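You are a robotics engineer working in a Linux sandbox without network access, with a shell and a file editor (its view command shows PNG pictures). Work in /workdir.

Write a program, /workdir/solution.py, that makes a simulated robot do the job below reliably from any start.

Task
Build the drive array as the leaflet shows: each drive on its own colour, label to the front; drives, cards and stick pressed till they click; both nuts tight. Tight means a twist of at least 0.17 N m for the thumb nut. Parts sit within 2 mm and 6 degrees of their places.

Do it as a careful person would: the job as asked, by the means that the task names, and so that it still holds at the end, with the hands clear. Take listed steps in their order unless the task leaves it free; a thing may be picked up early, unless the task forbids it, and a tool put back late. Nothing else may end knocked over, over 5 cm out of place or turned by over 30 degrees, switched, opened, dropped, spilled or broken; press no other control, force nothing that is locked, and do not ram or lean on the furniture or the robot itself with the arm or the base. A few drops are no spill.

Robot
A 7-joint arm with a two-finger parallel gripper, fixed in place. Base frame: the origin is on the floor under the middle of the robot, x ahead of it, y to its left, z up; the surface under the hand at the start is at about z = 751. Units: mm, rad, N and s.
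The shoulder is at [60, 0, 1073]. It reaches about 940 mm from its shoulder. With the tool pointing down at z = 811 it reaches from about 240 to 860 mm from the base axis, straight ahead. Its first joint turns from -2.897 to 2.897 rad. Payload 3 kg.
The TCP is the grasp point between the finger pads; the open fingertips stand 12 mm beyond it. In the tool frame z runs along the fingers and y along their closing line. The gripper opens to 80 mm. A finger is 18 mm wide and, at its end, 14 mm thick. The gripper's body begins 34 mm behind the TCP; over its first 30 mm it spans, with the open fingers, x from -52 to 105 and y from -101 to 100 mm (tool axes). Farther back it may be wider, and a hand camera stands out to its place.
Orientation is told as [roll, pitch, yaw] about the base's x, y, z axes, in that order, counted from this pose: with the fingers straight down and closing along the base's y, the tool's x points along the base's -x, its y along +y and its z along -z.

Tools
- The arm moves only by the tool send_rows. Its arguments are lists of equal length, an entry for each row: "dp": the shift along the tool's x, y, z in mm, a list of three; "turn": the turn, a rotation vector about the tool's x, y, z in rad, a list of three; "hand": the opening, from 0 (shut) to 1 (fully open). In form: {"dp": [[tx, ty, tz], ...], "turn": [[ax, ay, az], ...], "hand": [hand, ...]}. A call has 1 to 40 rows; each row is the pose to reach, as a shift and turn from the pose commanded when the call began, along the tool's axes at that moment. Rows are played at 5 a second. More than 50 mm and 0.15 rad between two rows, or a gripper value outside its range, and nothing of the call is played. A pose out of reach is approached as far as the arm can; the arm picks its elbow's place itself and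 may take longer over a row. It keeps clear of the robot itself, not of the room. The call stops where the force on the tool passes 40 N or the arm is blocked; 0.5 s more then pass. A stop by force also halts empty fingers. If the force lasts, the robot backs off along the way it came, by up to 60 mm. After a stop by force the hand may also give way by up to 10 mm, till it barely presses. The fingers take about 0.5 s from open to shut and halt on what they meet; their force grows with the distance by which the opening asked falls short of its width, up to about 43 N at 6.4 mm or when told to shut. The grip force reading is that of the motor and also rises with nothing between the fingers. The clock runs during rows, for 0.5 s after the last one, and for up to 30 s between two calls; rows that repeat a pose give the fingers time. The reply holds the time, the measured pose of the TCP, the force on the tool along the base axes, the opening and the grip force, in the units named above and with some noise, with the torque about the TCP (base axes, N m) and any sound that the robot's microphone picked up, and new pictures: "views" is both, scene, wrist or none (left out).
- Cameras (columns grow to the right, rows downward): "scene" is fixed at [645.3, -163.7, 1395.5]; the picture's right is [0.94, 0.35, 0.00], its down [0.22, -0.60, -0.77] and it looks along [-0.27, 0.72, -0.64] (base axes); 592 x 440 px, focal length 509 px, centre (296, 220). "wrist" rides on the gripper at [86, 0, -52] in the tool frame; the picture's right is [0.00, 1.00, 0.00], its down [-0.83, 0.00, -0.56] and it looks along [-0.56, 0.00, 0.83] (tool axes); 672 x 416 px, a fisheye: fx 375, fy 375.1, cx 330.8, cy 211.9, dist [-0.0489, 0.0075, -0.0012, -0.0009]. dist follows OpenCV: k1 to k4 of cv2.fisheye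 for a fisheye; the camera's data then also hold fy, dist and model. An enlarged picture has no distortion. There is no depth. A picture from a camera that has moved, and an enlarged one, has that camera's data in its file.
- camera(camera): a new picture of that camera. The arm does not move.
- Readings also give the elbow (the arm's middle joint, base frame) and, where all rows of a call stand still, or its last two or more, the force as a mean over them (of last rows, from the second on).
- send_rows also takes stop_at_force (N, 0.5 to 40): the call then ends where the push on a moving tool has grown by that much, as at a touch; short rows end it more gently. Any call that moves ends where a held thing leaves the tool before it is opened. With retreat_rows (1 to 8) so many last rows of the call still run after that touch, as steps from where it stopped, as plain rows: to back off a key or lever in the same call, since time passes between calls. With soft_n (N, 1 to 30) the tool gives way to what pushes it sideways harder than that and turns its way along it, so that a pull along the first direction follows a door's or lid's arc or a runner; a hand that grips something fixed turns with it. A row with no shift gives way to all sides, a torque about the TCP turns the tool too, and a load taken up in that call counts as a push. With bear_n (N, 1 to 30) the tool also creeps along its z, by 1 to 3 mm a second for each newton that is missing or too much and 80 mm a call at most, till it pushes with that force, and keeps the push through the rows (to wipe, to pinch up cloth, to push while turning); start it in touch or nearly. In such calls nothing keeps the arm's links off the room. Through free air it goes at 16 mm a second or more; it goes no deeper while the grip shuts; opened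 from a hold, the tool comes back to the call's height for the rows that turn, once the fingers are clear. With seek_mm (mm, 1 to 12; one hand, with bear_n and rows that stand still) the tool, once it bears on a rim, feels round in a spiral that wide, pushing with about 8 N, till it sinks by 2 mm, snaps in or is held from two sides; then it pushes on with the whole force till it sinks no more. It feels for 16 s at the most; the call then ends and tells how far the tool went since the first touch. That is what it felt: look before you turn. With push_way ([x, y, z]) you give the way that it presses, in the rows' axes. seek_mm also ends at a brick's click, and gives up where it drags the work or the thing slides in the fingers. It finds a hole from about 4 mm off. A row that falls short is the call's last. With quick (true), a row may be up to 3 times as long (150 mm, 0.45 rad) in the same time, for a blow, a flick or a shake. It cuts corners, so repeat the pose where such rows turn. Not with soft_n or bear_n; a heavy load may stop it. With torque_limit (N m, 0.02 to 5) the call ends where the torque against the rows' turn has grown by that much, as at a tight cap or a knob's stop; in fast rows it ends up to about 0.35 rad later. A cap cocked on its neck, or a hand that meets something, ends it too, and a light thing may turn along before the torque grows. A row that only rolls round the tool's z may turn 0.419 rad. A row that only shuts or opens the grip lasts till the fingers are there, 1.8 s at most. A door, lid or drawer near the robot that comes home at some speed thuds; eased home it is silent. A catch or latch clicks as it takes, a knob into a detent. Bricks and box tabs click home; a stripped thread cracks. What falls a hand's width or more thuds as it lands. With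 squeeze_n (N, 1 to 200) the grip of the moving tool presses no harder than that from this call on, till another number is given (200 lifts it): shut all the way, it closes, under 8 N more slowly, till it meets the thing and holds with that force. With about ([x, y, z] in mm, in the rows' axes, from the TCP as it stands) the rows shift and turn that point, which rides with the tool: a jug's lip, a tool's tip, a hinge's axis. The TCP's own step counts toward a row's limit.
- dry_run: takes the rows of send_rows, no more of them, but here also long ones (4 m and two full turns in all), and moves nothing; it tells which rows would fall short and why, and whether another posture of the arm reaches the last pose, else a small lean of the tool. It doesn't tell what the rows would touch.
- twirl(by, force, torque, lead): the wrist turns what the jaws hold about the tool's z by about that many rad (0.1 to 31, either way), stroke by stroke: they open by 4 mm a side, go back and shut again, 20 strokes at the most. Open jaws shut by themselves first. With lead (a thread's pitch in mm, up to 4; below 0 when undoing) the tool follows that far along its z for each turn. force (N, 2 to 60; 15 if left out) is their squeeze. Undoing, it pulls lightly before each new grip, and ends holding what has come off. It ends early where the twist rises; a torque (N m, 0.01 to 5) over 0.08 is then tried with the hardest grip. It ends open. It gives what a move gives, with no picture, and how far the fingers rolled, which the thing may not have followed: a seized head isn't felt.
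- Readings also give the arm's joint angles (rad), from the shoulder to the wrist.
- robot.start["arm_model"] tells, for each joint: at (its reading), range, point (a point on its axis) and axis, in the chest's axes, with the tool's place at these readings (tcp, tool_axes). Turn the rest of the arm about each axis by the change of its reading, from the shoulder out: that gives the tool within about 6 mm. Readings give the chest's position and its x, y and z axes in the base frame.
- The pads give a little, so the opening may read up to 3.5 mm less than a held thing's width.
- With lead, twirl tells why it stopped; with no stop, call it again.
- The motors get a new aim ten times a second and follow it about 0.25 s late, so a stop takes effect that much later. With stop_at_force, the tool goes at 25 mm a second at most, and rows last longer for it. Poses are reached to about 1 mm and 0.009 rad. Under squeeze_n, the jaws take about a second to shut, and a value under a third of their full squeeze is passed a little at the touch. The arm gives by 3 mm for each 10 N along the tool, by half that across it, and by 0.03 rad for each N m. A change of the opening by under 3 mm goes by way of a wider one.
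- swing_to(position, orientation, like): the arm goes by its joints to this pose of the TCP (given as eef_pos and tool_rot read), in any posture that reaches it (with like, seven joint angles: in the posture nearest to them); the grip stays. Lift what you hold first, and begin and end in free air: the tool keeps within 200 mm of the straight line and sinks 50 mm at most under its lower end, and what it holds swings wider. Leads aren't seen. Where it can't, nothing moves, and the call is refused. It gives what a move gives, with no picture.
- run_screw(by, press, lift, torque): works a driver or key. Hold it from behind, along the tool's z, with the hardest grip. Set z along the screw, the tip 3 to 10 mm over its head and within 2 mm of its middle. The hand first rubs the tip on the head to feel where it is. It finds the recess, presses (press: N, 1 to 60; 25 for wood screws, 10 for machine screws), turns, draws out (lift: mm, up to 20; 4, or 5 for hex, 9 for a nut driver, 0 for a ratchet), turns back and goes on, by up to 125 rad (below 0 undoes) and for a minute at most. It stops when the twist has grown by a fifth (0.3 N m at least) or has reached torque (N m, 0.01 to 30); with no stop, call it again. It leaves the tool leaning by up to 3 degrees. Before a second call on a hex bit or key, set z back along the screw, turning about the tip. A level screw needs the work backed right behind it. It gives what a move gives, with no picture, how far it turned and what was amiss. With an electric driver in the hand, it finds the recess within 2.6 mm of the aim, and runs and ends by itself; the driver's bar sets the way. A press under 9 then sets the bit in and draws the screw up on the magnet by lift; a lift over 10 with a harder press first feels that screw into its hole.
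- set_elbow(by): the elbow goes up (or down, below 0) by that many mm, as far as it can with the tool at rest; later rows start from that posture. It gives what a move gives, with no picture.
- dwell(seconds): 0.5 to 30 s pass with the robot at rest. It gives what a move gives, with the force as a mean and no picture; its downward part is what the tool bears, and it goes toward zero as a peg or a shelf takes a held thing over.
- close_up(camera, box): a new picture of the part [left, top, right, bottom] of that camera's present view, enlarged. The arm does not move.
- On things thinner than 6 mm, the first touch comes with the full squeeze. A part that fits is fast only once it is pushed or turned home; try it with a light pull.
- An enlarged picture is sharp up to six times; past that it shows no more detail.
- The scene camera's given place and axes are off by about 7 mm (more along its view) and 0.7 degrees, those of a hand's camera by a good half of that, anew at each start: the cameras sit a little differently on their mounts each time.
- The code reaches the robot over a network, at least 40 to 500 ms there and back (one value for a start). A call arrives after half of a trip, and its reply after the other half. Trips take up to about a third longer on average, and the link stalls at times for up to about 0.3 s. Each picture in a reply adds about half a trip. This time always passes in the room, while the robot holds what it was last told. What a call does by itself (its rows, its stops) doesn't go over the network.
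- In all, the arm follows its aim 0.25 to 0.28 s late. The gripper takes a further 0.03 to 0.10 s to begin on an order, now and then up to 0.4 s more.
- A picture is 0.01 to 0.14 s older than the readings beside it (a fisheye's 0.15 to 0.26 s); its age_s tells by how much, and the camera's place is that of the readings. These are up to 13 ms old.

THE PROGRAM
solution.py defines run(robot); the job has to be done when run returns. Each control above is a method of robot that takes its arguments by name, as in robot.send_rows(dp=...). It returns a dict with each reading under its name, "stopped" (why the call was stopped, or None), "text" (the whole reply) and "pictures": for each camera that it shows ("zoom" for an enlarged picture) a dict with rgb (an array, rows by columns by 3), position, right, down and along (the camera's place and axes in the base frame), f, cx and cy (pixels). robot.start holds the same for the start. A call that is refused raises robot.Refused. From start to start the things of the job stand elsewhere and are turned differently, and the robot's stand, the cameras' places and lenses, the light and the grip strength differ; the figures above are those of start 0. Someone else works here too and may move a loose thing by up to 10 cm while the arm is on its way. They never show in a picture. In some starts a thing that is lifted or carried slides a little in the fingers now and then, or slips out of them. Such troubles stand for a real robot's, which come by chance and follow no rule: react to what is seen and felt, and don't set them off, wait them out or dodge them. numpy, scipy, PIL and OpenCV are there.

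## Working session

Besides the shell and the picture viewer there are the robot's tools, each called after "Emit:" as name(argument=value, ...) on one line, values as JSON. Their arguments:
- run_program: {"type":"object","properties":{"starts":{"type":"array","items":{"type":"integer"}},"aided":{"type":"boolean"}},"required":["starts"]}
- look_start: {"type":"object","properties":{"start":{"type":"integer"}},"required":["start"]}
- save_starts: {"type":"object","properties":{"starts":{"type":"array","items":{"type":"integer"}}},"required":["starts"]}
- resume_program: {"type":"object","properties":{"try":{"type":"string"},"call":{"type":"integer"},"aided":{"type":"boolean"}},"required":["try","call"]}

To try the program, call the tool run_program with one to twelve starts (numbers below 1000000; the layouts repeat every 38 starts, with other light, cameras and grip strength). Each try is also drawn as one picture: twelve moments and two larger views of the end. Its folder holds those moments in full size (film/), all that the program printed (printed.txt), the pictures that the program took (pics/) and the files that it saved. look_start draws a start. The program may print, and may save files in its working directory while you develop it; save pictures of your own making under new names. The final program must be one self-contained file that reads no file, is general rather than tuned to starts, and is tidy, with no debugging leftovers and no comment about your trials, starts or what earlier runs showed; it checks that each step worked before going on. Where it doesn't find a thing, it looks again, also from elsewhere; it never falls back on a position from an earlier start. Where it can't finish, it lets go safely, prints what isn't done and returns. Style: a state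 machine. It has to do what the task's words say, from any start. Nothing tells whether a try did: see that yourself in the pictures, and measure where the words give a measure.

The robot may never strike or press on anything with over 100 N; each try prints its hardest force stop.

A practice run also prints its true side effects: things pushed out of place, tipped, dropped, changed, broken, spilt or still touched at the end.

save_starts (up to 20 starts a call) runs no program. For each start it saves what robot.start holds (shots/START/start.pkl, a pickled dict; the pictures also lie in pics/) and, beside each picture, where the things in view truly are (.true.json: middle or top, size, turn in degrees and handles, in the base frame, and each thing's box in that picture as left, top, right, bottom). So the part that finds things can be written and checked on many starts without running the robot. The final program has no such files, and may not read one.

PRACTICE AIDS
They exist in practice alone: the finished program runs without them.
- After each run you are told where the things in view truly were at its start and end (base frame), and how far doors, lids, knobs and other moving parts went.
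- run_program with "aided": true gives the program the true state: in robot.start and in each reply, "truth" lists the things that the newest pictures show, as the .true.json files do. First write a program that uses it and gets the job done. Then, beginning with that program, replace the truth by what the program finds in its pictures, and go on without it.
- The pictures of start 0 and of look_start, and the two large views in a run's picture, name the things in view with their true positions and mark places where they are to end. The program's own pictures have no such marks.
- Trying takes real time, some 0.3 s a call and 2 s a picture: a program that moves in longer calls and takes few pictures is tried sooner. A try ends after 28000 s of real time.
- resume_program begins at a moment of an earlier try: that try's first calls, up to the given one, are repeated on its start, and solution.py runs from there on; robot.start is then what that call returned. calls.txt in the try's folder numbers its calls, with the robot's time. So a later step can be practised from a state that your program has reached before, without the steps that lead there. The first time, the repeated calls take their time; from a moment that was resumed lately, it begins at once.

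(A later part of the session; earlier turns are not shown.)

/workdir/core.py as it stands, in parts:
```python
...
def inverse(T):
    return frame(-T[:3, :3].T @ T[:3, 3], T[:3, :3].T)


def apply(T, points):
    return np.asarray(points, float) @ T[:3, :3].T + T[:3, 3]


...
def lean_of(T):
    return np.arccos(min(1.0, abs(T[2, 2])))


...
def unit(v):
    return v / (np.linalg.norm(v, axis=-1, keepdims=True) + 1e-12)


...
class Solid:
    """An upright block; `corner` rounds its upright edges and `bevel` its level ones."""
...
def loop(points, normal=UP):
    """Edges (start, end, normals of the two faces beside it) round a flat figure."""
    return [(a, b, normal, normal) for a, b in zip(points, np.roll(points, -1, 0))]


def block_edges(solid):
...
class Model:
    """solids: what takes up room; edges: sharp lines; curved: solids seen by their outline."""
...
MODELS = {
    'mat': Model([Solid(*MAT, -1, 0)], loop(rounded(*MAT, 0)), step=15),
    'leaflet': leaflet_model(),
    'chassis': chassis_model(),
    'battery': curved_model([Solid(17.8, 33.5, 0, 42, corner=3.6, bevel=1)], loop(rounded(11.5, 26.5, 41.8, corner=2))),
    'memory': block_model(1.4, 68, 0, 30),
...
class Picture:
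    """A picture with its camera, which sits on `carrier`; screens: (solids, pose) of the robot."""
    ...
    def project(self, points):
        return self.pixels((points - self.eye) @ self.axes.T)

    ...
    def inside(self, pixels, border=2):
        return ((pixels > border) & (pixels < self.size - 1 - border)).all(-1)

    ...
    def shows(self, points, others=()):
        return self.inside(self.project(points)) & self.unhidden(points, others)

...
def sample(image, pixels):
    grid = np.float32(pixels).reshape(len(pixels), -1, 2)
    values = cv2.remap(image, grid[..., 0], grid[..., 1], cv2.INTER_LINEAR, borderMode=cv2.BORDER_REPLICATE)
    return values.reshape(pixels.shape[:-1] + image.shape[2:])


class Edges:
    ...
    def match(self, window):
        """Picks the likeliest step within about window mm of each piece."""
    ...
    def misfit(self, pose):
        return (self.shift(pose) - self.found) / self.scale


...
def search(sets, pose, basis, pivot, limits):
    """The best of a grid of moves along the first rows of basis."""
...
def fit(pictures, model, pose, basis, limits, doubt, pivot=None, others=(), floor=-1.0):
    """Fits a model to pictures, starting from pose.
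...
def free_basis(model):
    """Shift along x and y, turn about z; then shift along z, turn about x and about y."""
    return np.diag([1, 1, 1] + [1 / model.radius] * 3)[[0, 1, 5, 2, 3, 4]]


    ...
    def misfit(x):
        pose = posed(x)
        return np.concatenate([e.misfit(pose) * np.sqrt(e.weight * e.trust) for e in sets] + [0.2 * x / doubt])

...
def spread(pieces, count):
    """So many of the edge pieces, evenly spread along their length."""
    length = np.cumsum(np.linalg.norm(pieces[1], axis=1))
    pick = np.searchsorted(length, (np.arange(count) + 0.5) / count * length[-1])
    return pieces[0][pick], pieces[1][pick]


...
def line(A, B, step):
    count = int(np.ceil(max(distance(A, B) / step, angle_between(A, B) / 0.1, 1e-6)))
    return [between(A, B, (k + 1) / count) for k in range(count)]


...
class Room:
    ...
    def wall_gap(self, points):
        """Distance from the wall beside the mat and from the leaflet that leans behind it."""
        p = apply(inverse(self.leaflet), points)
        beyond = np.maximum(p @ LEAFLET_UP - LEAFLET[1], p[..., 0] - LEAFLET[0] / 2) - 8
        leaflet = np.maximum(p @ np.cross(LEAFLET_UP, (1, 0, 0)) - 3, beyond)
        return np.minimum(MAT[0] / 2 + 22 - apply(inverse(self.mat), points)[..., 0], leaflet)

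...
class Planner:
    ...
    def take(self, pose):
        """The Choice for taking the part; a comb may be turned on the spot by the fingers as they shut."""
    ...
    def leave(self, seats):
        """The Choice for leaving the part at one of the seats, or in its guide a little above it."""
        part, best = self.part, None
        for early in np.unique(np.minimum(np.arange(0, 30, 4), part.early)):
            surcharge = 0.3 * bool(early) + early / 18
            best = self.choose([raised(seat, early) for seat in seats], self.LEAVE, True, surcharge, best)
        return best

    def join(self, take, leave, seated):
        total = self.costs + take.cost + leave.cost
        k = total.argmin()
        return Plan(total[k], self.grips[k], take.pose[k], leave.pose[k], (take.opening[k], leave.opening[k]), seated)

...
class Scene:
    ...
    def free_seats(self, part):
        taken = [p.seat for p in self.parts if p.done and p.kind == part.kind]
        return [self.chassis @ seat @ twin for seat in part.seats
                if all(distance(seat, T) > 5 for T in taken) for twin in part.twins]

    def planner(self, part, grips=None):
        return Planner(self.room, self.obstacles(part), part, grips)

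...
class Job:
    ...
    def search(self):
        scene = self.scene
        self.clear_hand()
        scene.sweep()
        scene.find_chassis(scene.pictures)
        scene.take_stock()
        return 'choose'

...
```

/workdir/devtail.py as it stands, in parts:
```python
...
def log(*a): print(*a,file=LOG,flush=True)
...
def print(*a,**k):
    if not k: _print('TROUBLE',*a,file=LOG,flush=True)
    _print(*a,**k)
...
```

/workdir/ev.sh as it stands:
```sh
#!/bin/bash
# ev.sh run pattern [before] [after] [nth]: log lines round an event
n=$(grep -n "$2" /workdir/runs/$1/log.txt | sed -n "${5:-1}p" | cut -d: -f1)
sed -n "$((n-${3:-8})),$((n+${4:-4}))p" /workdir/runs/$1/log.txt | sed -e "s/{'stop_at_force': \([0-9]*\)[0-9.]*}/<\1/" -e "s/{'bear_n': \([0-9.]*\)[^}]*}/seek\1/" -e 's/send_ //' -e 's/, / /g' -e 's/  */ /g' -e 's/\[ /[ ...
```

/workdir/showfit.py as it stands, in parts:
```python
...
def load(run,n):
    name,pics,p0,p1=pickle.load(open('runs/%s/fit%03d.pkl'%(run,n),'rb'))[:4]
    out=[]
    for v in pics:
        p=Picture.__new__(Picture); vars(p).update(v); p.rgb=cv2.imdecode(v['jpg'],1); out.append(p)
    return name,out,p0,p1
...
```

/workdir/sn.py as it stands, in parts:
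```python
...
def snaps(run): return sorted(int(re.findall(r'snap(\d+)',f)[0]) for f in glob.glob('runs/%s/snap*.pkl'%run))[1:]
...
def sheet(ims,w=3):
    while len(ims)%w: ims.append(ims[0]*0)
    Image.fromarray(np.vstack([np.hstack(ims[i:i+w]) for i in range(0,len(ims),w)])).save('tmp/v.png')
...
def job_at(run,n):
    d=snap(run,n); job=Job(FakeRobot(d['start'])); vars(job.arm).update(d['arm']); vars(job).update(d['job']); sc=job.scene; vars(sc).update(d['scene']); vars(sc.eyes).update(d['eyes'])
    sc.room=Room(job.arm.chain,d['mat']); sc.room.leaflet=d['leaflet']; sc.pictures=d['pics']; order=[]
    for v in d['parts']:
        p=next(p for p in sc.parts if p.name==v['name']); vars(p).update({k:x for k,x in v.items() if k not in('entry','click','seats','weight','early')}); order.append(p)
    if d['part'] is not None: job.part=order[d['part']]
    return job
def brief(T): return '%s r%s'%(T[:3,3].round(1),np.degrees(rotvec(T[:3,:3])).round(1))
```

View /workdir/tmp/v.png

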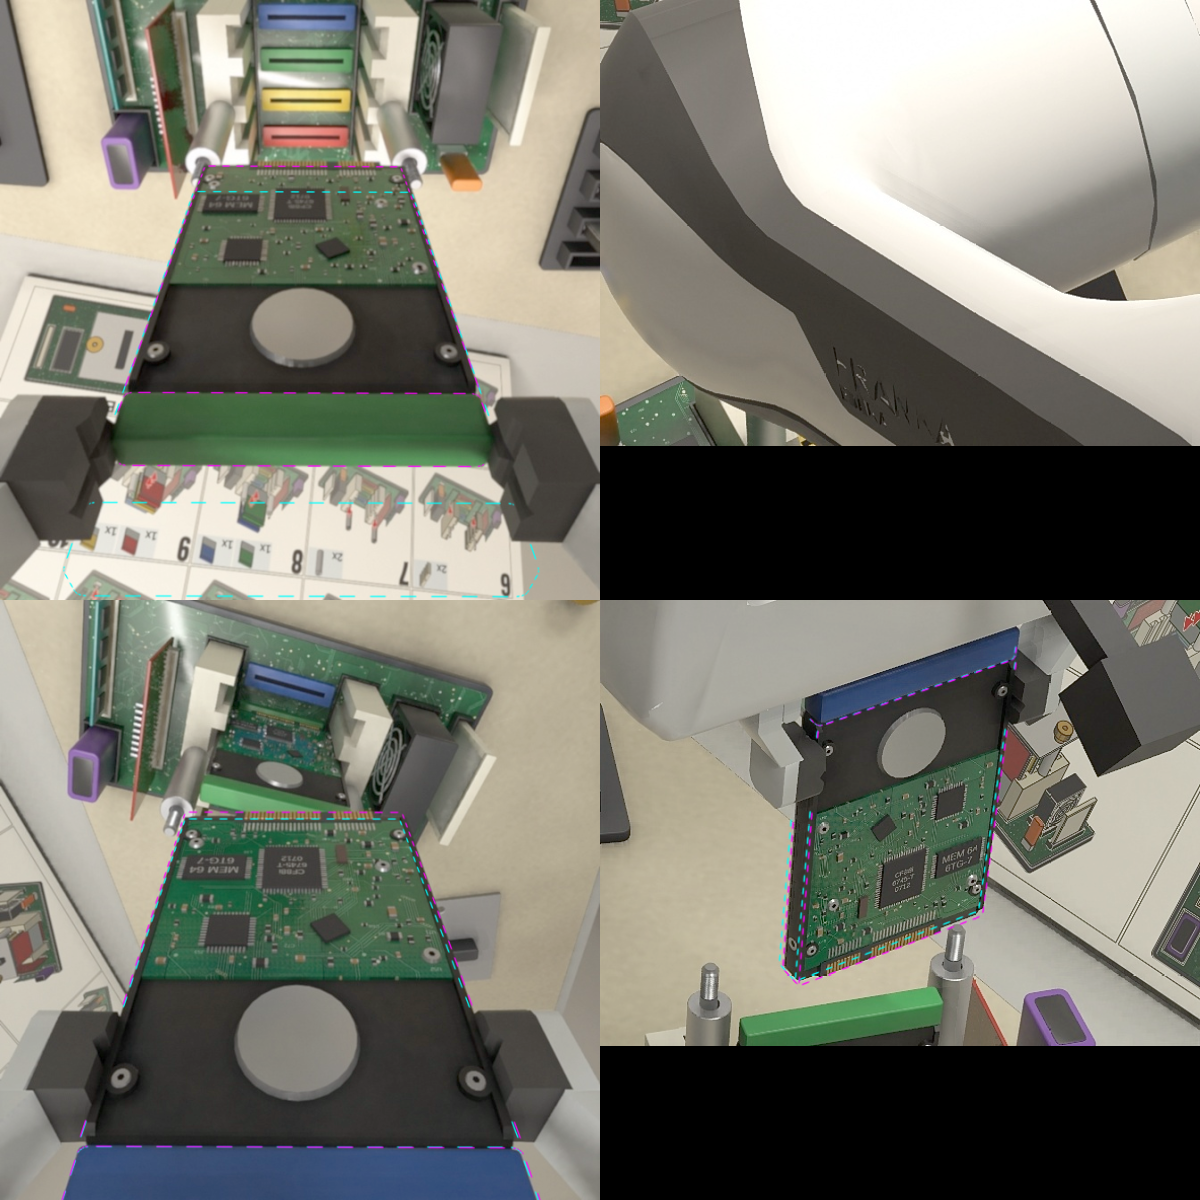

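```bash
cd /workdir && cat > t25.py <<'E'
from sn import *
import collections,sys
rows=collections.defaultdict(list)
for d in sorted(glob.glob('runs/%s_*'%sys.argv[1])):
    tr=None
    for l in open(d+'/log.txt'):
        if ' locate ' in l: tr=None
        m=re.search(r'HELD #\d+ (pick|carry|examine) .*\[(.*)\]',l)
        if m: tr=np.array([float(x) for x in m.group(2).split()])
        m=re.search(r'fit (\d+) held (\w+) q(\S+) (\[.*?\]) .* nom q(\S+)',l)
        if m and tr is not None:
            name,pics,p0,p1=pickle.load(open(d+'/fit%03d.pkl'%int(m.group(1)),'rb'))
            mid=MODELS[name].middle; f=apply(inverse(p0)@p1,mid)-mid
            if name=='comb': tr[0]-=2.3
            rows[name].append((d[-2:],m.group(1),tr[:3],f,m.group(3),m.group(5),m.group(4))); tr=None
for k,v in rows.items():
    t=np.array([r[2] for r in v]); f=np.array([r[3] for r in v]); ok=(np.abs(t).max(1)<5)&(np.abs(f).max(1)<3)
    print(k,len(v),'nominal rms',np.sqrt((t[ok]**2).mean(0)),'fit rms',np.sqrt(((t-f)[ok]**2).mean(0)),'q',np.median([float(r[4]) for r in v]),'one view',sum(',' not in r[6] for r in v))
    for r in v:
        if np.abs(r[2]-r[3]).max()>1.5 or np.abs(r[2]).max()>1.5: print('     ',r[0],r[1],r[2],r[3].round(1),*r[4:])
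E
python3 t25.py 029
```

```text
battery 7 nominal rms [0.32 0.35 0.68] fit rms [0.57 0.41 0.68] q 0.9 one view 2
card 8 nominal rms [4.08 0.4  0.71] fit rms [4.09 0.47 1.46] q 0.97 one view 1
      10 17 [-4.1 -0.1  1.3] [-0.2 -0.1  1. ] 0.98 0.98 [39, 84]
      16 15 [-3.8  0.6 -0.3] [ 0.4  0.3 -1.7] 0.98 0.98 [49, 80]
      t2 17 [-3.9 -0.6 -0.6] [-0.1 -0.1  0.4] 0.89 0.89 [30, 76]
      21 17 [-4.3 -0.3 -1. ] [-0.  -1.1 -0.6] 1.00 1.00 [36]
      24 17 [-4.4  0.1  0. ] [-0.  -0.1  2.5] 0.98 0.98 [42, 28]
      30 17 [-3.6  0.2 -0.8] [-0.4 -0.2  1.3] 0.93 0.93 [60, 93]
      34 17 [-4.3  0.5  0.1] [0.1 1.  0.5] 0.90 0.90 [37, 79]
      t7 17 [-4.2  0.4 -0.5] [ 0.2 -0.2  1.3] 0.96 0.96 [54, 77]
filter 8 nominal rms [0.57 0.31 0.51] fit rms [0.75 0.31 0.87] q 0.935 one view 2
      t2 24 [-0.1 -0.5 -0.6] [ 0.1 -0.   1.4] 0.87 0.87 [40, 27]
fan 8 nominal rms [0.66 0.24 0.64] fit rms [0.53 0.4  0.63] q 0.78 one view 2
comb 20 nominal rms [0.3  0.5  0.58] fit rms [0.42 0.44 0.7 ] q 0.84 one view 2
      21 41 [-0.1  6.   0.4] [ 0.   6.3 -0.1] 0.84 0.24 [55]
      30 48 [ 0.3 -8.6  1.1] [ 0.3 -8.9  2.1] 0.89 0.46 [26, 92]
      t7 42 [-0.2  4.5 -0.3] [-0.1  3.8 -0.5] 0.70 0.34 [86, 53]
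sleeve 15 nominal rms [0.31 0.6  0.41] fit rms [0.34 0.78 0.43] q 0.91 one view 3
      34 67 [ -0.5  -1.5 -15.2] [ -0.1  -1.4 -15.7] 0.88 0.49 [78, 61]
drive 33 nominal rms [0.37 1.03 0.5 ] fit rms [0.45 1.26 0.66] q 0.84 one view 9
      21 72 [ -0.4   0.7 -21.5] [ -0.   -0.9 -21.6] 0.84 0.65 [96]
      21 76 [-0.7  4.4  0.5] [-0.3 -1.8 -2.2] 0.69 0.67 [101]
      21 86 [-0.2  0.4 -0.7] [-0.1 -5.  -3. ] 0.90 0.84 [72]
      21 100 [-0.1  0.1 -0.7] [ 0.2 -5.  -2.8] 0.87 0.86 [72]
      30 70 [-0.1  1.7  0.5] [-0.   1.3  0.7] 0.90 0.90 [97, 105]
      34 79 [-0.1  1.6 -0.1] [0.2 1.5 0.2] 0.63 0.63 [70, 81]
      34 91 [ 0.4 -0.   0.1] [ 0.1 -4.5 -3.9] 0.70 0.61 [72, 78]
plate 8 nominal rms [0.41 0.46 0.55] fit rms [0.46 0.46 0.62] q 0.81 one view 2
      21 116 [-0.5 -0.2 -3.3] [ 0.  -0.2 -3.9] 0.91 0.42 [107]
nut 20 nominal rms [0.46 0.74 0.55] fit rms [0.48 1.01 0.8 ] q 0.81 one view 6
      10 114 [0.6 1.7 1.3] [-0.1  1.5  1.1] 0.79 0.77 [56, 47]
      16 101 [-0.5  0.3  0.6] [0.1 2.2 1.7] 0.87 0.85 [56, 57]
      21 139 [-0.4 -0.2  0.5] [-0.   4.4  1.8] 0.79 0.77 [62]
      21 143 [-0.1  0.2  0.1] [-0.1  4.7  2.1] 0.77 0.77 [64]
      24 107 [-0.6 -0.6  0.6] [0.  1.  0.9] 0.86 0.86 [65]
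      34 121 [ 0.5 -0.6  0.1] [-0.1  1.2  1.2] 0.74 0.74 [56, 56]
      34 124 [-0.7 -0.6 -0.3] [-0.1  1.1  1.2] 0.92 0.90 [56, 58]
```

```bash
cd /workdir && cat > t26.py <<'E'
from sn import *
import json,sys
def crops(run,lo,hi,P,r=45,n=4,size=330):
    out=[]
    for f in sorted(glob.glob('runs/%s/pics/*_wrist.json'%run)):
        k=int(os.path.basename(f).split('_')[0])
        if lo<=k<=hi:
            d=json.load(open(f)); d['rgb']=np.array(Image.open(f[:-5]+'.png').convert('RGB'))
            p=Picture(d,np.eye(4),np.zeros(6),[]); px=p.project(np.array(P,float))
            if p.inside(px,30):
                h=int(r*375/np.linalg.norm(p.eye-P)); im=cv2.getRectSubPix(d['rgb'],(2*h,2*h),tuple(px)); out.append(cv2.resize(im,(size,size),interpolation=cv2.INTER_CUBIC))
    return out[:n]+[np.zeros((size,size,3),np.uint8)]*(n-len(out))
import os
if __name__=='__main__':
    sheet(crops('029_start16',120,200,[430,273,769])+crops('029_start24',357,440,[141,690,800],70)+crops('029_start2',1,60,[681,585,779],60),4)
E
python3 t26.py; ls runs/029_start16/pics | sed -n '1,200p' | grep png | tr '\n' ' ' | cut -c1-900
```

```text
000_scene.png 000_wrist.png 002_wrist.png 003_scene.png 006_zoom.png 010_zoom.png 014_zoom.png 018_zoom.png 021_zoom.png 025_zoom.png 029_zoom.png 032_zoom.png 036_wrist.png 040_wrist.png 044_wrist.png 047_wrist.png 051_wrist.png 054_wrist.png 058_wrist.png 062_zoom.png 063_zoom.png 064_zoom.png 065_scene.png 069_zoom.png 074_zoom.png 091_zoom.png 092_zoom.png 097_zoom.png 109_zoom.png 110_zoom.png 123_zoom.png 124_zoom.png 128_zoom.png 132_zoom.png 149_wrist.png 153_wrist.png 156_wrist.png 159_wrist.png 162_wrist.png 166_wrist.png 170_wrist.png 174_wrist.png 177_wrist.png 180_wrist.png 183_wrist.png 187_wrist.png 190_wrist.png 193_wrist.png 197_wrist.png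 200_wrist.png 203_wrist.png 206_wrist.png 210_wrist.png 213_wrist.png 216_wrist.png 219_wrist.png 223_wrist.png 226_wrist.png 229_wrist.png 232_wrist.png 235_wrist.png 240_wrist.png 244_zoom.png 248_zoom.png 262_zoom.png 263_zoom.png 26
```

View /workdir/tmp/v.png

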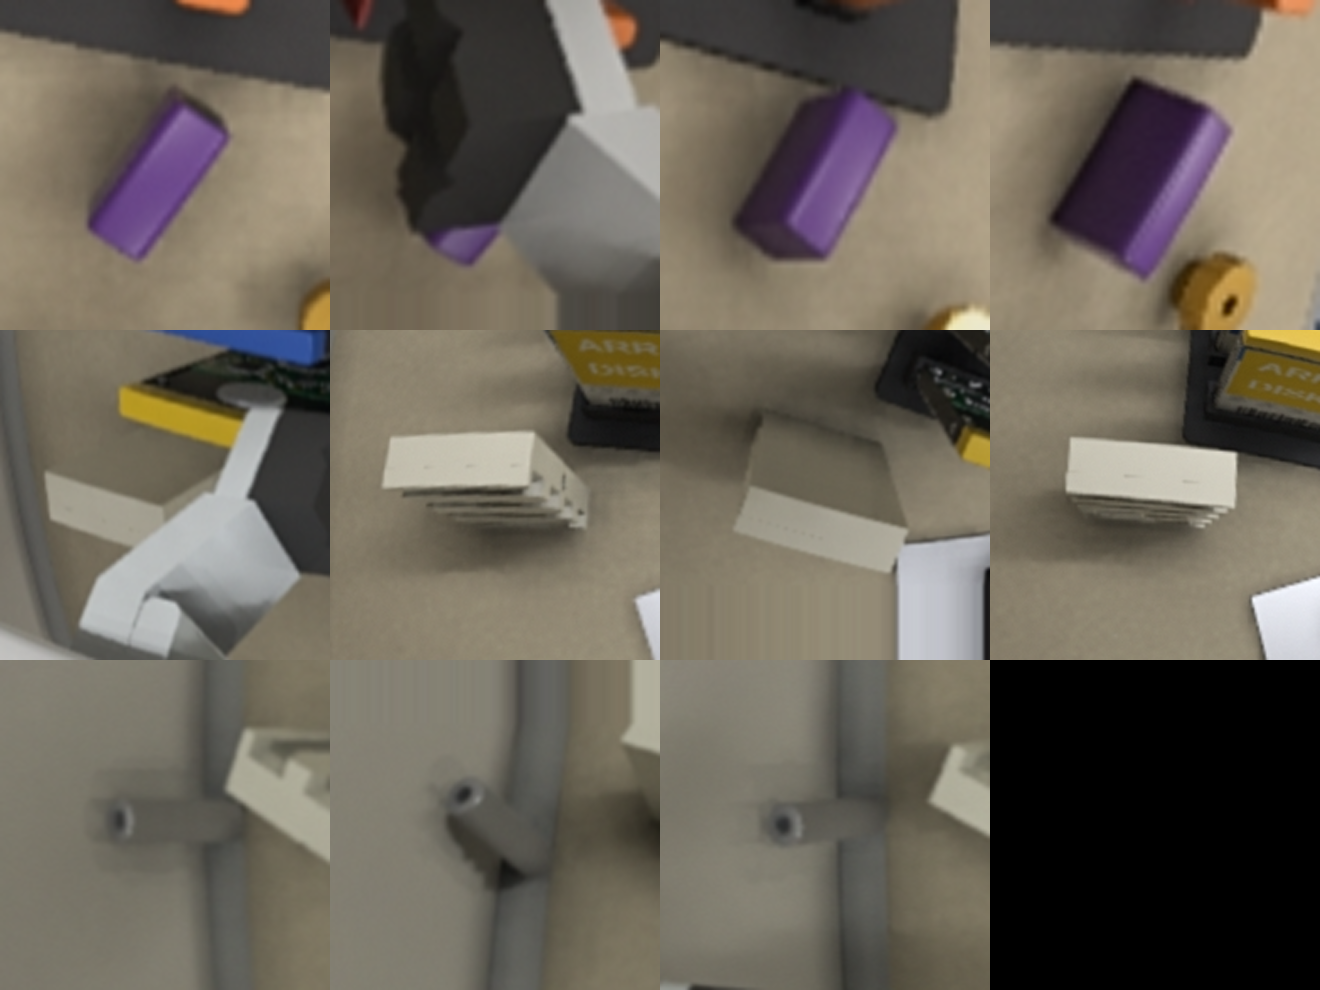

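```bash
cd /workdir && python3 - <<'E'
from sn import *
ims=[]
want={'comb':4,'nut':2,'memory':2,'battery':1,'fan':1,'stick':1,'filter':1}
for run in ('029_start30','029_start7','029_start10'):
    for l in open('runs/%s/log.txt'%run):
        m=re.search(r'fit (\d+) held (\w+)',l)
        if m and want.get(m.group(2),0)>0:
            name,pics,p0,p1=load(run,int(m.group(1)))
            p=pics[1] if name in('comb','fan','stick','filter') else pics[want[name]%2]
            px=p.project(apply(p1,MODELS[name].corners)); c=(px.min(0)+px.max(0))/2; h=int(np.ptp(px,axis=0).max()*.6)
            if name=='comb' and apply(inverse(p1),p.eye)[0]<100: 
                p=pics[0]; px=p.project(apply(p1,MODELS[name].corners)); c=(px.min(0)+px.max(0))/2; h=int(min(np.ptp(px,axis=0).max()*.6,330))
                if apply(inverse(p1),p.eye)[0]<20: continue
            ims.append(cv2.resize(cv2.getRectSubPix(p.rgb,(2*h,2*h),tuple(c)),(330,330),interpolation=cv2.INTER_AREA)); want[name]-=1
sheet(ims,4)
E
```

```text
(no output)
```

View /workdir/tmp/v.png

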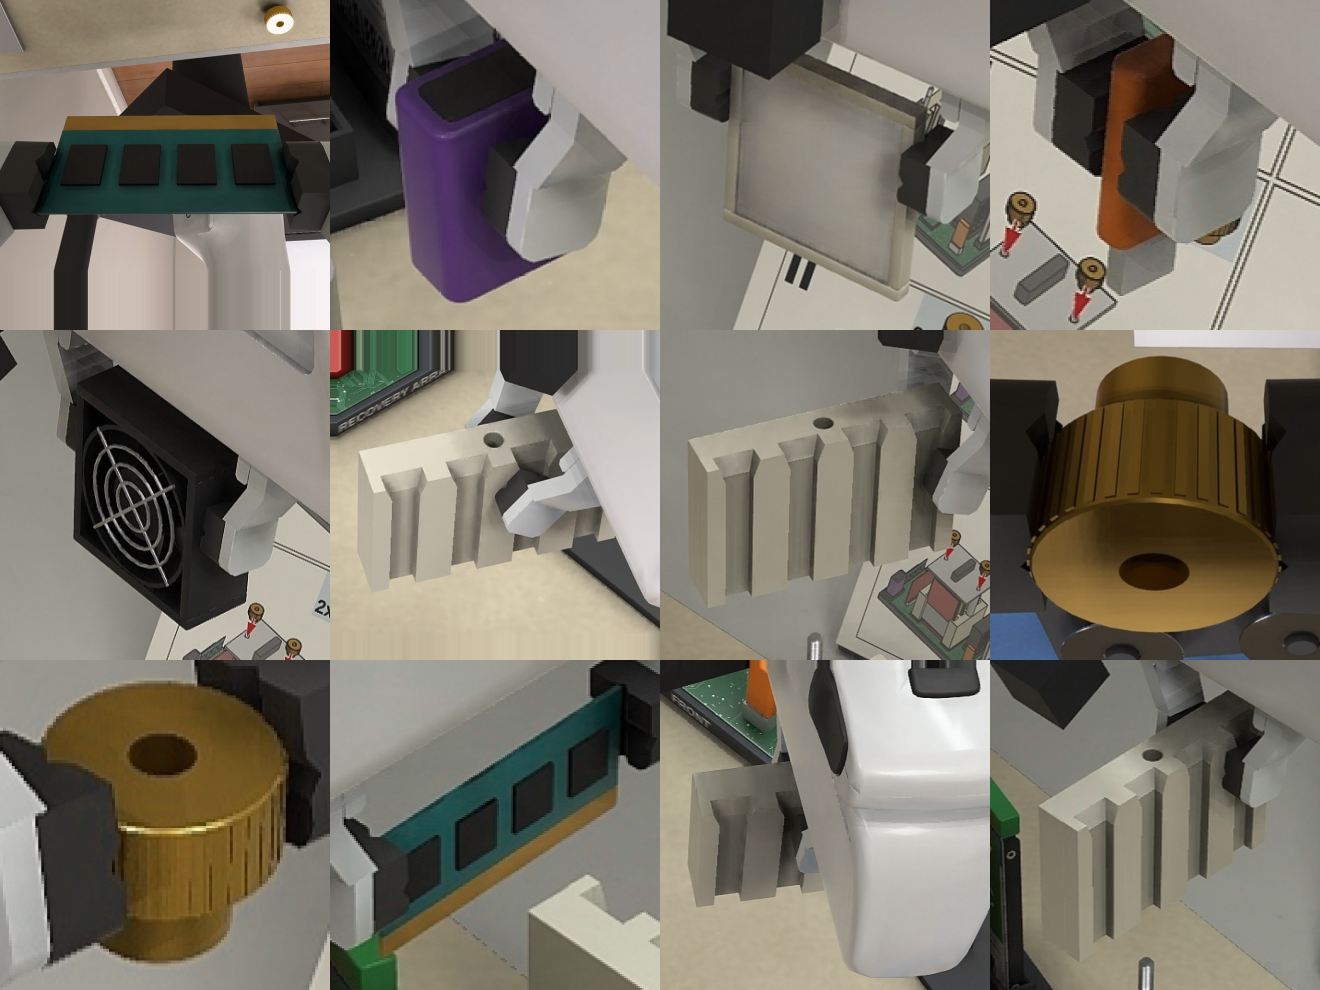

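```bash
cd /workdir && python3 - <<'E'
from sn import *
def rect(p,pose,f,us,vs,s):
    u,v=np.meshgrid(np.arange(us[0],us[1],1/s),np.arange(vs[1],vs[0],-1/s))
    im=sample(p.rgb,p.project(apply(pose,f(u,v)))); im=np.uint8(255*(im/im.max())**.7).copy()
    for a in range(int(us[0]//10*10+10),int(us[1]),10): cv2.line(im,(int((a-us[0])*s),0),(int((a-us[0])*s),12 if a else 25),(255,0,0),1)
    for a in range(int(vs[0]//10*10+10),int(vs[1]),10): cv2.line(im,(0,int((vs[1]-a)*s)),(12 if a else 25,int((vs[1]-a)*s)),(255,0,0),1)
    o=np.zeros((440,660,3),np.uint8); o[:im.shape[0],:im.shape[1]]=im[:440,:660]; return o
ims=[];n=0
for run in ('029_start30','029_start7','029_start10','029_start16','029_start24'):
    for l in open('runs/%s/log.txt'%run):
        m=re.search(r'fit (\d+) held (\w+) q(\S+)',l)
        if m and m.group(2)=='comb' and n<2:
            name,pics,p0,p1=load(run,int(m.group(1))); p=pics[1]; e=unit(apply(inverse(p1),p.eye))
            if e[0]>.45 and p.shows(apply(p1,MODELS[name].corners)).mean()>.6: ims.append(rect(p,p1,lambda u,v:np.stack([0*u+12.3,u,v],-1),(-55,55),(-6,67),6)); n+=1
name,pics,p0,p1=load('029_start2',4); sg=np.sign(apply(inverse(p1),pics[0].eye)[0])
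ims.append(rect(pics[0],p1,lambda u,v:np.stack([0*u+2*sg,u,v],-1),(-36,36),(-5,35),9))
name,pics,p0,p1=load('029_start30',int(re.search(r'fit (\d+) held memory',open('runs/029_start30/log.txt').read()).group(1))); sg=np.sign(apply(inverse(p0),pics[0].eye)[0])
ims.append(rect(pics[0],p1,lambda u,v:np.stack([0*u+.7*sg,u,v],-1),(-36,36),(-5,35),9))
sheet(ims,2)
E
```

```text
(no output)
```

View /workdir/tmp/v.png

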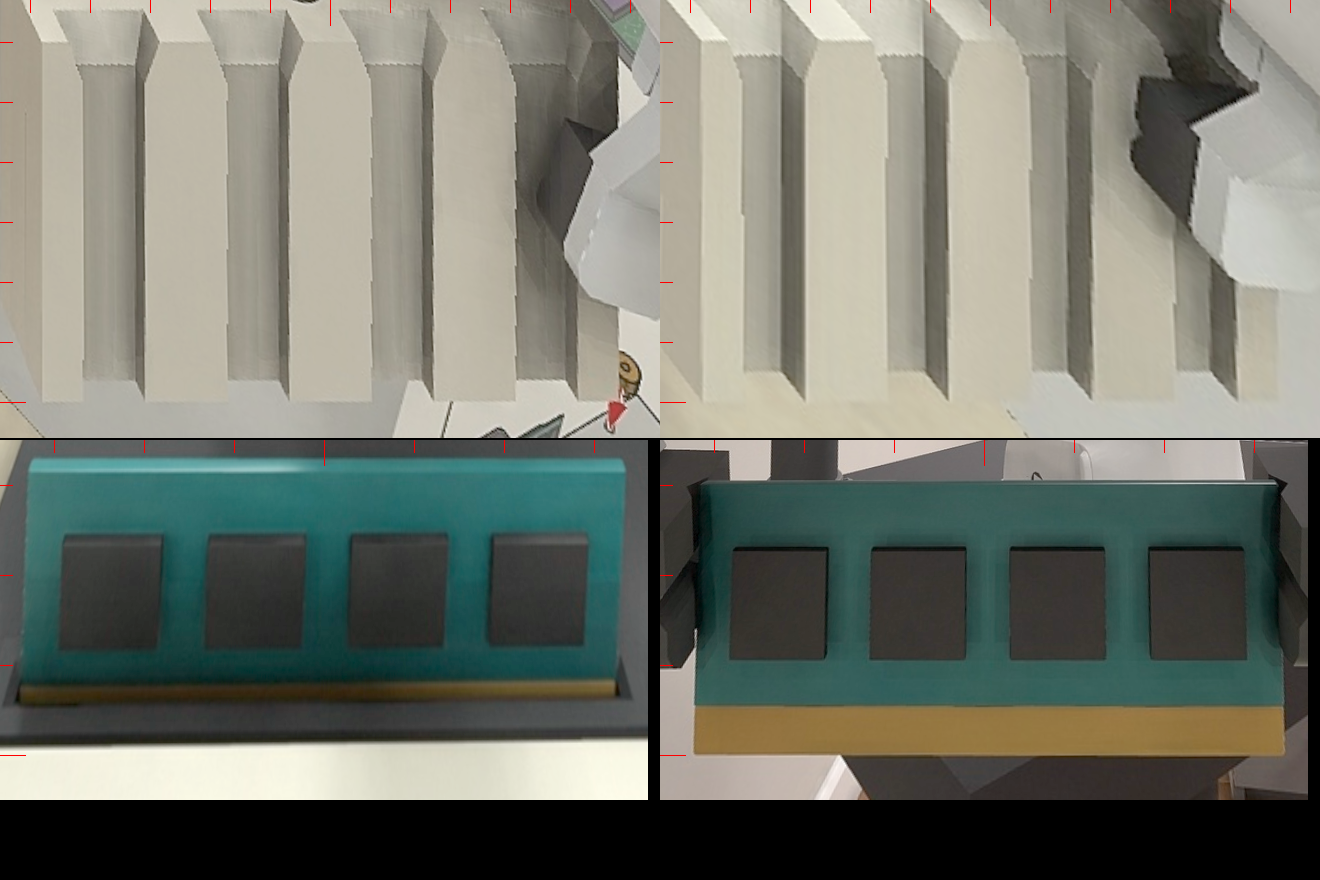

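```bash
cd /workdir && python3 - <<'E'
import re,glob,collections
out=collections.defaultdict(list)
for d in sorted(glob.glob('runs/029_*')):
    part=None; st=None
    for l in open(d+'/log.txt'):
        m=re.search(r' locate (.*?) \(',l)
        if m: part=m.group(1); part='memory' if 'memory' in part else part.split()[-1]
        m=re.match(r'#\d+ pic\d+ (\w+)',l)
        if m:
            st=m.group(1)
            if st=='insert': out[part].append(d[-2:]+':')
        elif st=='insert':
            m=re.search(r'rel \[(.*?)\]',l)
            if m and ('STOP' in l or 'seek' in l or 'bear' in l or 'snap' in l):
                z=float(m.group(1).split()[2]); out[part][-1]+=('k' if 'bear' in l else '!' if 'snap' in l else 's')+'%.0f'%z
for k,v in out.items(): print(k,' '.join(v))
E
for r in 30 7; do W=130 ./ev.sh 029_start$r "held memory" 0 13 1 | grep -v align; done
```

```text
memory 10:!1 16:k3 t2:k-1s-5 21:!-0 24:k-0 30:!-0 34:!-0 t7:k-1
battery 10: t2:s1 21:s0 24:s1 30:s-0 34:k1s8 t7:
card 10: 16:k3s0 t2:s8k1s1 21:k2s-1!-1 24:s8k1s1 30:k1s1 34:k0 t7:s6k3s3s4
filter 10:s8k-2 16:s8k-0 t2:s9k-0 21:s-0 24: 30: 34:s8k-1s-1 t7:s1
stick 10:!-0 16:!-1 t2:!-1 21:!0 24:s7!-4 30:!-1 34:!-0 t7:k0
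fan 10:s10k0s0 16:s-0 t2:s8k-0s-0 21:s7k-1 24: 30:s0 34:s-1 t7:s-0
comb 10:s121k41 10:s120k87s39k-0 16:s121k41 16:s121k40 t2:s121k41 t2:s133k53 21:s1 21:s121k45 24:s121k41 30: 30:s-0 34:s121k40 34:s134k53s2k-0s-0 t7:s121k44 t7:s134k121s121k41
sleeve 10:s62k0s0 10:s61k0s-0 16:s-0 16:s0 t2:s62k1s1 21:s62k0s0 21:s61k0s0 24:s-0 24:s62k-4s-4 24:s61k-4s-4 24:s61k-4s-4 30:s-0 30:s-0 34:s61k0s0 34:s-0 t7:s61k0s0 t7:s0
drive 10:!-0 10:!-0 10:!-0 10:!-0 16:!0 16:!-0 16:!0 16:!-0 t2:!0 t2:!-0 t2:!-0 t2:!-0 21:s51k48s46k46 21:s52k51 21:s53k52s52 21:k0s-8 21:s24k0 21:s1s-1 24:!0 24:!-0 24:!0 24:!-0 30:!-0 30:!-0 30:!-0 30:!0 34:!-0 34:s54k53s53 34:!-0 34:!-0 t7:!-0 t7:!-0 t7:!-0 t7:!-0
plate 10:s16k4s4k-1s-1 16:s17k2s-0 t2:s7k-1s-1 21:s18k15s15k16 21:s17k17 21:s17k17 21:s17k17 24:s18k4s-0 30:s17k-0s-0 34:s24 34:s24 34:s24 34:s24 34:s24 t7:s17k-0s-0
nut 10:s13k6 10: 16: 16: t2: t2:s13k6 21:s13k7 24:s14k7 24: 30: 30: 34:s13k5 34:s26 34:s27 34:s27 t7:s13k5 t7:s12k5
 fit 5 held memory q0.83 [47 11] d [-2.4 -0. 2.2] r[0. -4. 0.2] nom q0.83 [-0. 0.1 0.5] s0.25
 fit 6 chassis q0.98 [64] d [-0.1 -0.5 0.] r[0. 0. -0.1] s0.13
#80 insert (303s)
 #81 2 <5 F [0.8 0.9 -0.1] o 66.8 rel [-1.4 -0.7 19.8] r[-0.1 0.1 0.1] 
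 #82 2 <5 F [1.6 0.1 -0.9] o 66.8 rel [0.5 -0.7 12.1] r[-0.1 0.1 0.1] 
 #83 1 <5 F [0.7 0.0 -0.6] o 66.8 rel [-1.2 0.2 8.5] r[-0.1 0.1 0.1] 
 #84 8 <16 F [-0.7 0.2 2.3] o 66.8 rel [0.2 -0.4 0.5] r[0. 0. 0.] 
 #85 8 <16 F [-1.5 -2.9 2.4] o 66.8 rel [0.1 -0.4 -0.3] r[-0.2 -0.4 0.] heard: snap | STOP
#85 release (310s)
#87 check (313s)
 fit 7 seated memory q0.97 [40 45] d [0.1 0.2 0.4] r[0.6 0.1 0.4] 97 61 62 30 s0.14
#91 choose (319s)
#91 locate purple battery (319s)
 fit 5 held memory q0.89 [46 43] d [3.4 -0.1 -0.3] r[-0.8 -2.4 0.8] nom q0.69 [3.1 0.1 0.1] s0.22
 fit 6 chassis q1.00 [87] d [0.2 -0.6 0.] r[-0. 0. -0.1] s0.14
#80 insert (296s)
 #81 2 <5 F [-0.3 0.5 -0.6] o 66.7 rel [0.6 0.6 19.] r[-0.1 -0. -0.1] 
 #82 2 <5 F [-0.2 -0.6 -0.9] o 66.7 rel [-0. -0.6 12.7] r[-0.1 -0. -0.1] 
 #83 1 <5 F [0.0 0.3 0.9] o 66.7 rel [0.3 -1. 7.6] r[-0.1 -0.1 -0.2] 
 #84 7 <16 F [-1.0 0.8 4.2] o 66.7 rel [0.3 -0.7 2.9] r[-0.1 -0.1 -0.2] 
 #85 3 seek10 F [-1.56 1.85 7.03] o 66.7 rel [1.4 0.8 -1.] r[-0.2 0.1 -0.4] went: [-1.4 0.7 -3.8] | heard: snap | stopped in row 3
#85 release (305s)
#87 check (308s)
 fit 7 seated memory q0.75 [40 40] d [0.1 -0. 0.] r[-0.2 0.3 0.1] 74 74 32 38 s0.30
#91 choose (314s)
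#91 locate purple battery (314s)
```

```bash
cd /workdir && W=200 ./ev.sh 029_start2 "no room" 4 1 1; grep "^mount" runs/029_start2/log.txt; grep "at .* sleeve" runs/029_start2/log.txt | tail -4; python3 - <<'E'
from sn import *
import json
n=[k for k in snaps('029_start2')]
ln=[l for l in open('runs/029_start2/log.txt') if 'locate second sleeve' in l]; n=int(ln[0].split()[0][1:]); print(n)
job=job_at('029_start2',n); sc=job.scene; p=job.part
print(brief(inverse(sc.room.mat)@p.pose), np.degrees(lean_of(p.pose)), 'wall gap',sc.room.wall_gap(apply(p.pose,p.model.corners)).min())
pl=sc.planner(p); t=pl.take(p.pose); l=pl.leave(sc.free_seats(p)); print(np.isfinite(t.cost).sum(),np.isfinite(l.cost).sum(),len(pl.grips))
for s in (2,14):
    for f in glob.glob('shots/%d/pics/*.true.json'%s):
        d=json.load(open(f)); d=d.get('things',d) if isinstance(d,dict) else d
        print(s,[(x['name'],x['centre'],x.get('tilt')) for x in d if 'sleeve' in x['name']])
E
cat t12.py
```

```text
#511 check (1184s)
 fit 56 seated sleeve q0.97 [55 53] d [-0.2 0.4 0.6] r[0.1 0.1 -0.] 96 68 68 65 s0.13
#515 choose (1189s)
#515 locate second sleeve (1189s)
TROUBLE second sleeve: the hand has no room for it
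#515 search (1192s)
mount {'wrist': array([ 2.42, -1.17, -6.39,  1.35,  1.81, -0.33]), 'scene': array([ -3.64,  -0.6 ,   6.04,  -6.74,   9.13, -10.73])} chassis [671.5  93.2 752. ] r[ -0.   -0.1 -90.7] mat [611.3 162.1 752. ] r[ 0.  0. 90.]
   at second sleeve [681.3 586.9 751.5] r[-1.2  2.1 86.9] 
   at second sleeve [681.3 586.9 751.5] r[-1.2  2.1 86.9] 
   at second sleeve [681.3 586.9 751.5] r[-1.2  2.1 86.9] 
   at second sleeve [681.3 586.9 751.5] r[-1.2  2.1 86.9] 
515
[424.8 -70.   -0.6] r[ 0.6  2.1 -3.1] 2.1749613376744623 wall gap -2.3703808551013026
0 423 425
2 [('long sleeve', [752.0, 435.0, 780.0], 0), ('long sleeve', [681.0, 585.0, 779.0], 10)]
2 [('long sleeve', [752.0, 435.0, 780.0], 0), ('long sleeve', [681.0, 585.0, 779.0], 10)]
14 [('long sleeve', [515.0, 388.0, 780.0], 0), ('long sleeve', [653.0, 635.0, 779.0], 9)]
14 [('long sleeve', [515.0, 388.0, 780.0], 0), ('long sleeve', [653.0, 635.0, 779.0], 9)]
from t10 import *
import sys
ROOMS=pickle.load(open('tmp/rooms.pkl','rb')); mats={s:v[0] for s,v in ROOMS.items()}
KEY={'battery':'battery','memory':'memory','card':'controller','filter':'filter','stick':'stick','fan':'fan','comb':'comb','sleeve':'sleeve','plate':'plate','nut':'nut'}
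def layout(s):
    T=truth_all(s); parts=leaflet_parts(); used=[]
    for p in parts:
        key=KEY.get(p.kind) or p.colours[1]+' array'
        c=[t for t in T if key in t['name'] and not any(t is u for u in used)]
        if not c: continue
        t=c[0]; used.append(t)
        p.pose=flat(*t['centre'][:2],752+p.lifted,np.radians(t['yaw']))@{'comb':flat(2.3,0,0,np.pi),'card':flat(4)}.get(p.kind,np.eye(4))
    t=[t for t in T if 'chassis' in t['name']][0]
    return flat(*t['centre'][:2],752,np.radians(t['yaw'])),[p for p in parts if p.pose is not None]
def obstacles(C,parts,p): return [(MODELS['chassis'],C)]+[(q.model,q.pose) for q in parts if q is not p]+[q.holder for q in parts if q.holder]
def seats_of(C,parts,p): return np.array([C@x@t for x in p.seats if not any(q.done and q.kind==p.kind and distance(q.pose,C@x)<1 for q in parts) for t in p.twins])
def setup(s):
    C,parts=layout(s); room=Room(Chain(pickle.load(open(f'shots/{s}/start.pkl','rb'))),mats[s]); room.leaflet=ROOMS[s][1]
    for p in parts:
        if p.lifted: p.holder=p.holder_at(p.pose)
        if p.kind=='sleeve' and apply(inverse(room.mat),p.pose[:3,3])[0]>412:
            y=apply(inverse(room.mat),p.pose[:3,3])[1]; p.pose=room.mat@frame((417,y,0),rot([0,.165,0]))
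    return C,parts,room
def tell(p,r,pose=None):
    h=r.grip.hold; e=r.end[2,3]-752-p.seats[0][2,3] if r.seated else 0; a=np.degrees(angle_between(pose,r.start)) if pose is not None and p.turns==1 else 0
    return '%s %.1f w%d l%d o%d z%d'%(p.kind[:4],r.cost,r.grip.width,round(np.degrees(lean_of(h))),np.linalg.norm(apply(h,PAD)[:2]),p.model.height-apply(h,PAD)[2])+(' E%d'%round(e) if e>1 else '')+(' T%d'%round(a) if a>1 else '')
def do(C,parts,room,p):
    pl=Planner(room,obstacles(C,parts,p),p); seats=seats_of(C,parts,p)
    r=pl.plan(p.pose,seats); txt=''; cost=r.cost; pose=p.pose
    if np.isfinite(r.cost) and not r.seated:
        txt='VIA '+tell(p,r,pose)+' > '; pose=r.end; r=pl.plan(r.end,seats,9)
    if not np.isfinite(r.cost):
        txt=p.kind.upper()+(' NONE-pick' if np.isinf(pl.take(p.pose).cost.min()) else '')+(' NONE-place' if np.isinf(pl.leave(seats).cost.min()) else '')+' r=%d'%np.linalg.norm(p.pose[:2,3]-[60,0]); p.pose=seats[0]
    else: txt+=tell(p,r,pose); p.pose=min(seats,key=lambda T:distance(T,r.end)+angle_between(T,r.end))
    p.done=True
    return cost,txt
if __name__=='__main__':
  for s in map(int,sys.argv[1:]):
    C,parts,room=setup(s); out=[]; t0=time.time()
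    for step in sorted({p.step for p in parts}):
        L=[p for p in parts if p.step==step]; keep=[p.pose for p in L]; res=[]
        for order in itertools.permutations(L):
            for p,T in zip(L,keep): p.pose,p.done=T,False
            r=[do(C,parts,room,p) for p in order]; res.append((sum(min(c,99) for c,_ in r),r,[p.pose for p in L]))
            if res[-1][0]<(1 if step==2 else 12): break
        _,r,poses=min(res,key=lambda v:v[0])
        for p,T in zip(L,poses): p.pose=T
        out+=[t for c,t in r if c>3.6 or len(sys.argv)<4]
    print(s,'%.0fs'%(time.time()-t0),' | '.join(out),flush=True)
```

```bash
cd /workdir && cp -r src tmp/src_ctx6 && cat > t27.py <<'E'
from sn import *
def memory(L=68,g=5.6,z0=11,z1=23,x=1.9,w=11,p=16,H=30):
    board=Solid(1.4,L,0,H); edges=block_edges(board)
    for s in (1,-1):
        n=np.array([s,0,0.]); edges.append(((s*.7,-L/2,g),(s*.7,L/2,g),n,n))
        for y in (-1.5*p,-.5*p,.5*p,1.5*p): edges+=loop(np.array([(s*x,y+u*w/2,z) for u,z in((-1,z0),(1,z0),(1,z1),(-1,z1))]),n)
    return Model([board],edges)
cases=[]
for d in sorted(glob.glob('runs/029_*')):
    for l in open(d+'/log.txt'):
        m=re.search(r'fit (\d+) (held|seated|loose) memory q(\S+) \[\d+(, )?',l)
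        if m and m.group(4) and not(d.endswith('t2') and m.group(2)=='seated'):
            name,pics,p0,p1=load(d[5:],int(m.group(1))); cases.append((d[-2:],m.group(2),pics,p0))
def run(par,show=False):
    M=memory(**par); tot=[]
    for s,tag,pics,p0 in cases:
        if tag!='held' and not show: continue
        f=fit(pics,M,p0,free_basis(M)[[0,3,5,1,2,4]],[3,2,2],[2]*6,floor={'held':-1,'seated':5,'loose':11}[tag])
        r=np.concatenate([e.misfit(f.pose)*(e.trust>.3) for e in f.edges]); tot.append(np.mean(np.minimum(np.abs(r),.5)))
        if show: print(s,tag,round(f.quality,2),brief(inverse(p0)@f.pose),f.spread.round(2))
    return np.mean(tot)
par=dict(L=68,g=5.6,z0=11,z1=23,x=1.9,w=11,p=16,H=30); best=run(par)
for it in range(3):
    for k in par:
        for d in (.3,-.3):
            while True:
                q=dict(par); q[k]=round(q[k]+d*(.3 if k=='p' else 1),2); v=run(q)
                if v<best-.001: best,par=v,q
                else: break
    print(best,par,flush=True)
run(par,True)
E
timeout 550 python3 t27.py
```

```text
0.15008051395426392 {'L': 68, 'g': 5.3, 'z0': 11.3, 'z1': 23, 'x': 1.9, 'w': 11, 'p': 16, 'H': 30}
0.15008051395426392 {'L': 68, 'g': 5.3, 'z0': 11.3, 'z1': 23, 'x': 1.9, 'w': 11, 'p': 16, 'H': 30}
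0.15008051395426392 {'L': 68, 'g': 5.3, 'z0': 11.3, 'z1': 23, 'x': 1.9, 'w': 11, 'p': 16, 'H': 30}
10 loose 0.84 [ 0.8  0.8 -0.3] r[ 0.7 -1.1  0.5] [0.15 0.19 0.25 0.11 0.23 0.28]
10 held 0.83 [-0.4  0.2  0.4] r[ 0.3 -1.5  0.5] [0.17 0.13 0.16 0.11 0.22 0.17]
10 seated 0.81 [ 0.5 -0.  -0.5] r[-0.  -0.6 -0. ] [0.1  0.17 0.13 0.1  0.18 0.29]
16 loose 0.81 [0.7 0.3 0.7] r[ 1.6 -2.2  1. ] [0.16 0.2  0.26 0.13 0.23 0.29]
16 held 0.51 [ 3.7  0.  -0.5] r[-0.  -3.5  0.6] [0.07 0.07 0.2  0.1  0.15 0.14]
16 seated 0.88 [ 0.2 -0.   0.3] r[-0.  -0.6  0.1] [0.09 0.25 0.14 0.14 0.16 0.42]
16 seated 0.89 [ 0.2  0.3 -0. ] r[ 0.1 -0.6  0.2] [0.11 0.27 0.13 0.13 0.17 0.42]
t2 loose 0.85 [-0.6  0.5  3.1] r[-0.7 -2.9 -0.3] [0.25 0.38 0.26 0.15 0.32 0.47]
t2 held 0.82 [ 1.9 -0.1 -0.1] r[-0.2 -1.8 -1.4] [0.13 0.13 0.19 0.07 0.18 0.17]
21 loose 0.93 [-0.2  0.7  0. ] r[0.9 0.3 0.6] [0.16 0.23 0.22 0.09 0.25 0.34]
24 loose 0.89 [ 2.2  0.6 -2.5] r[ 0.7 -0.8  0.5] [0.29 0.4  0.29 0.11 0.31 0.4 ]
30 loose 0.74 [-0.6 -0.2 -0.1] r[-0.1  1.   0.1] [0.09 0.07 0.27 0.11 0.09 0.13]
30 held 0.9 [-0.2  0.1  0.5] r[-0.  -0.1  0.4] [0.07 0.05 0.18 0.08 0.13 0.09]
30 seated 0.95 [-0.   0.4  0.5] r[0.5 0.2 0.6] [0.04 0.08 0.13 0.11 0.06 0.16]
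34 loose 0.86 [-2.  -0.4 -0.3] r[-0.7  3.3  0.6] [0.16 0.23 0.29 0.09 0.25 0.31]
34 held 0.83 [0.4 0.2 0.8] r[ 0.7 -2.4  0.5] [0.05 0.05 0.17 0.09 0.12 0.09]
34 seated 0.92 [0.1 0.3 0.9] r[-0.2 -0.5 -0.1] [0.04 0.08 0.13 0.12 0.07 0.16]
t7 loose 0.84 [-0.  -0.   2.2] r[ 1.2 -2.6  0.6] [0.23 0.34 0.25 0.15 0.3  0.44]
t7 held 0.9 [ 3.5 -0.2 -0.3] r[-0.7 -2.5  1.4] [0.13 0.13 0.14 0.08 0.21 0.2 ]
t7 seated 0.86 [0.5 0.7 0.1] r[ 0.6 -0.4  0.5] [0.11 0.21 0.13 0.11 0.13 0.26]
```

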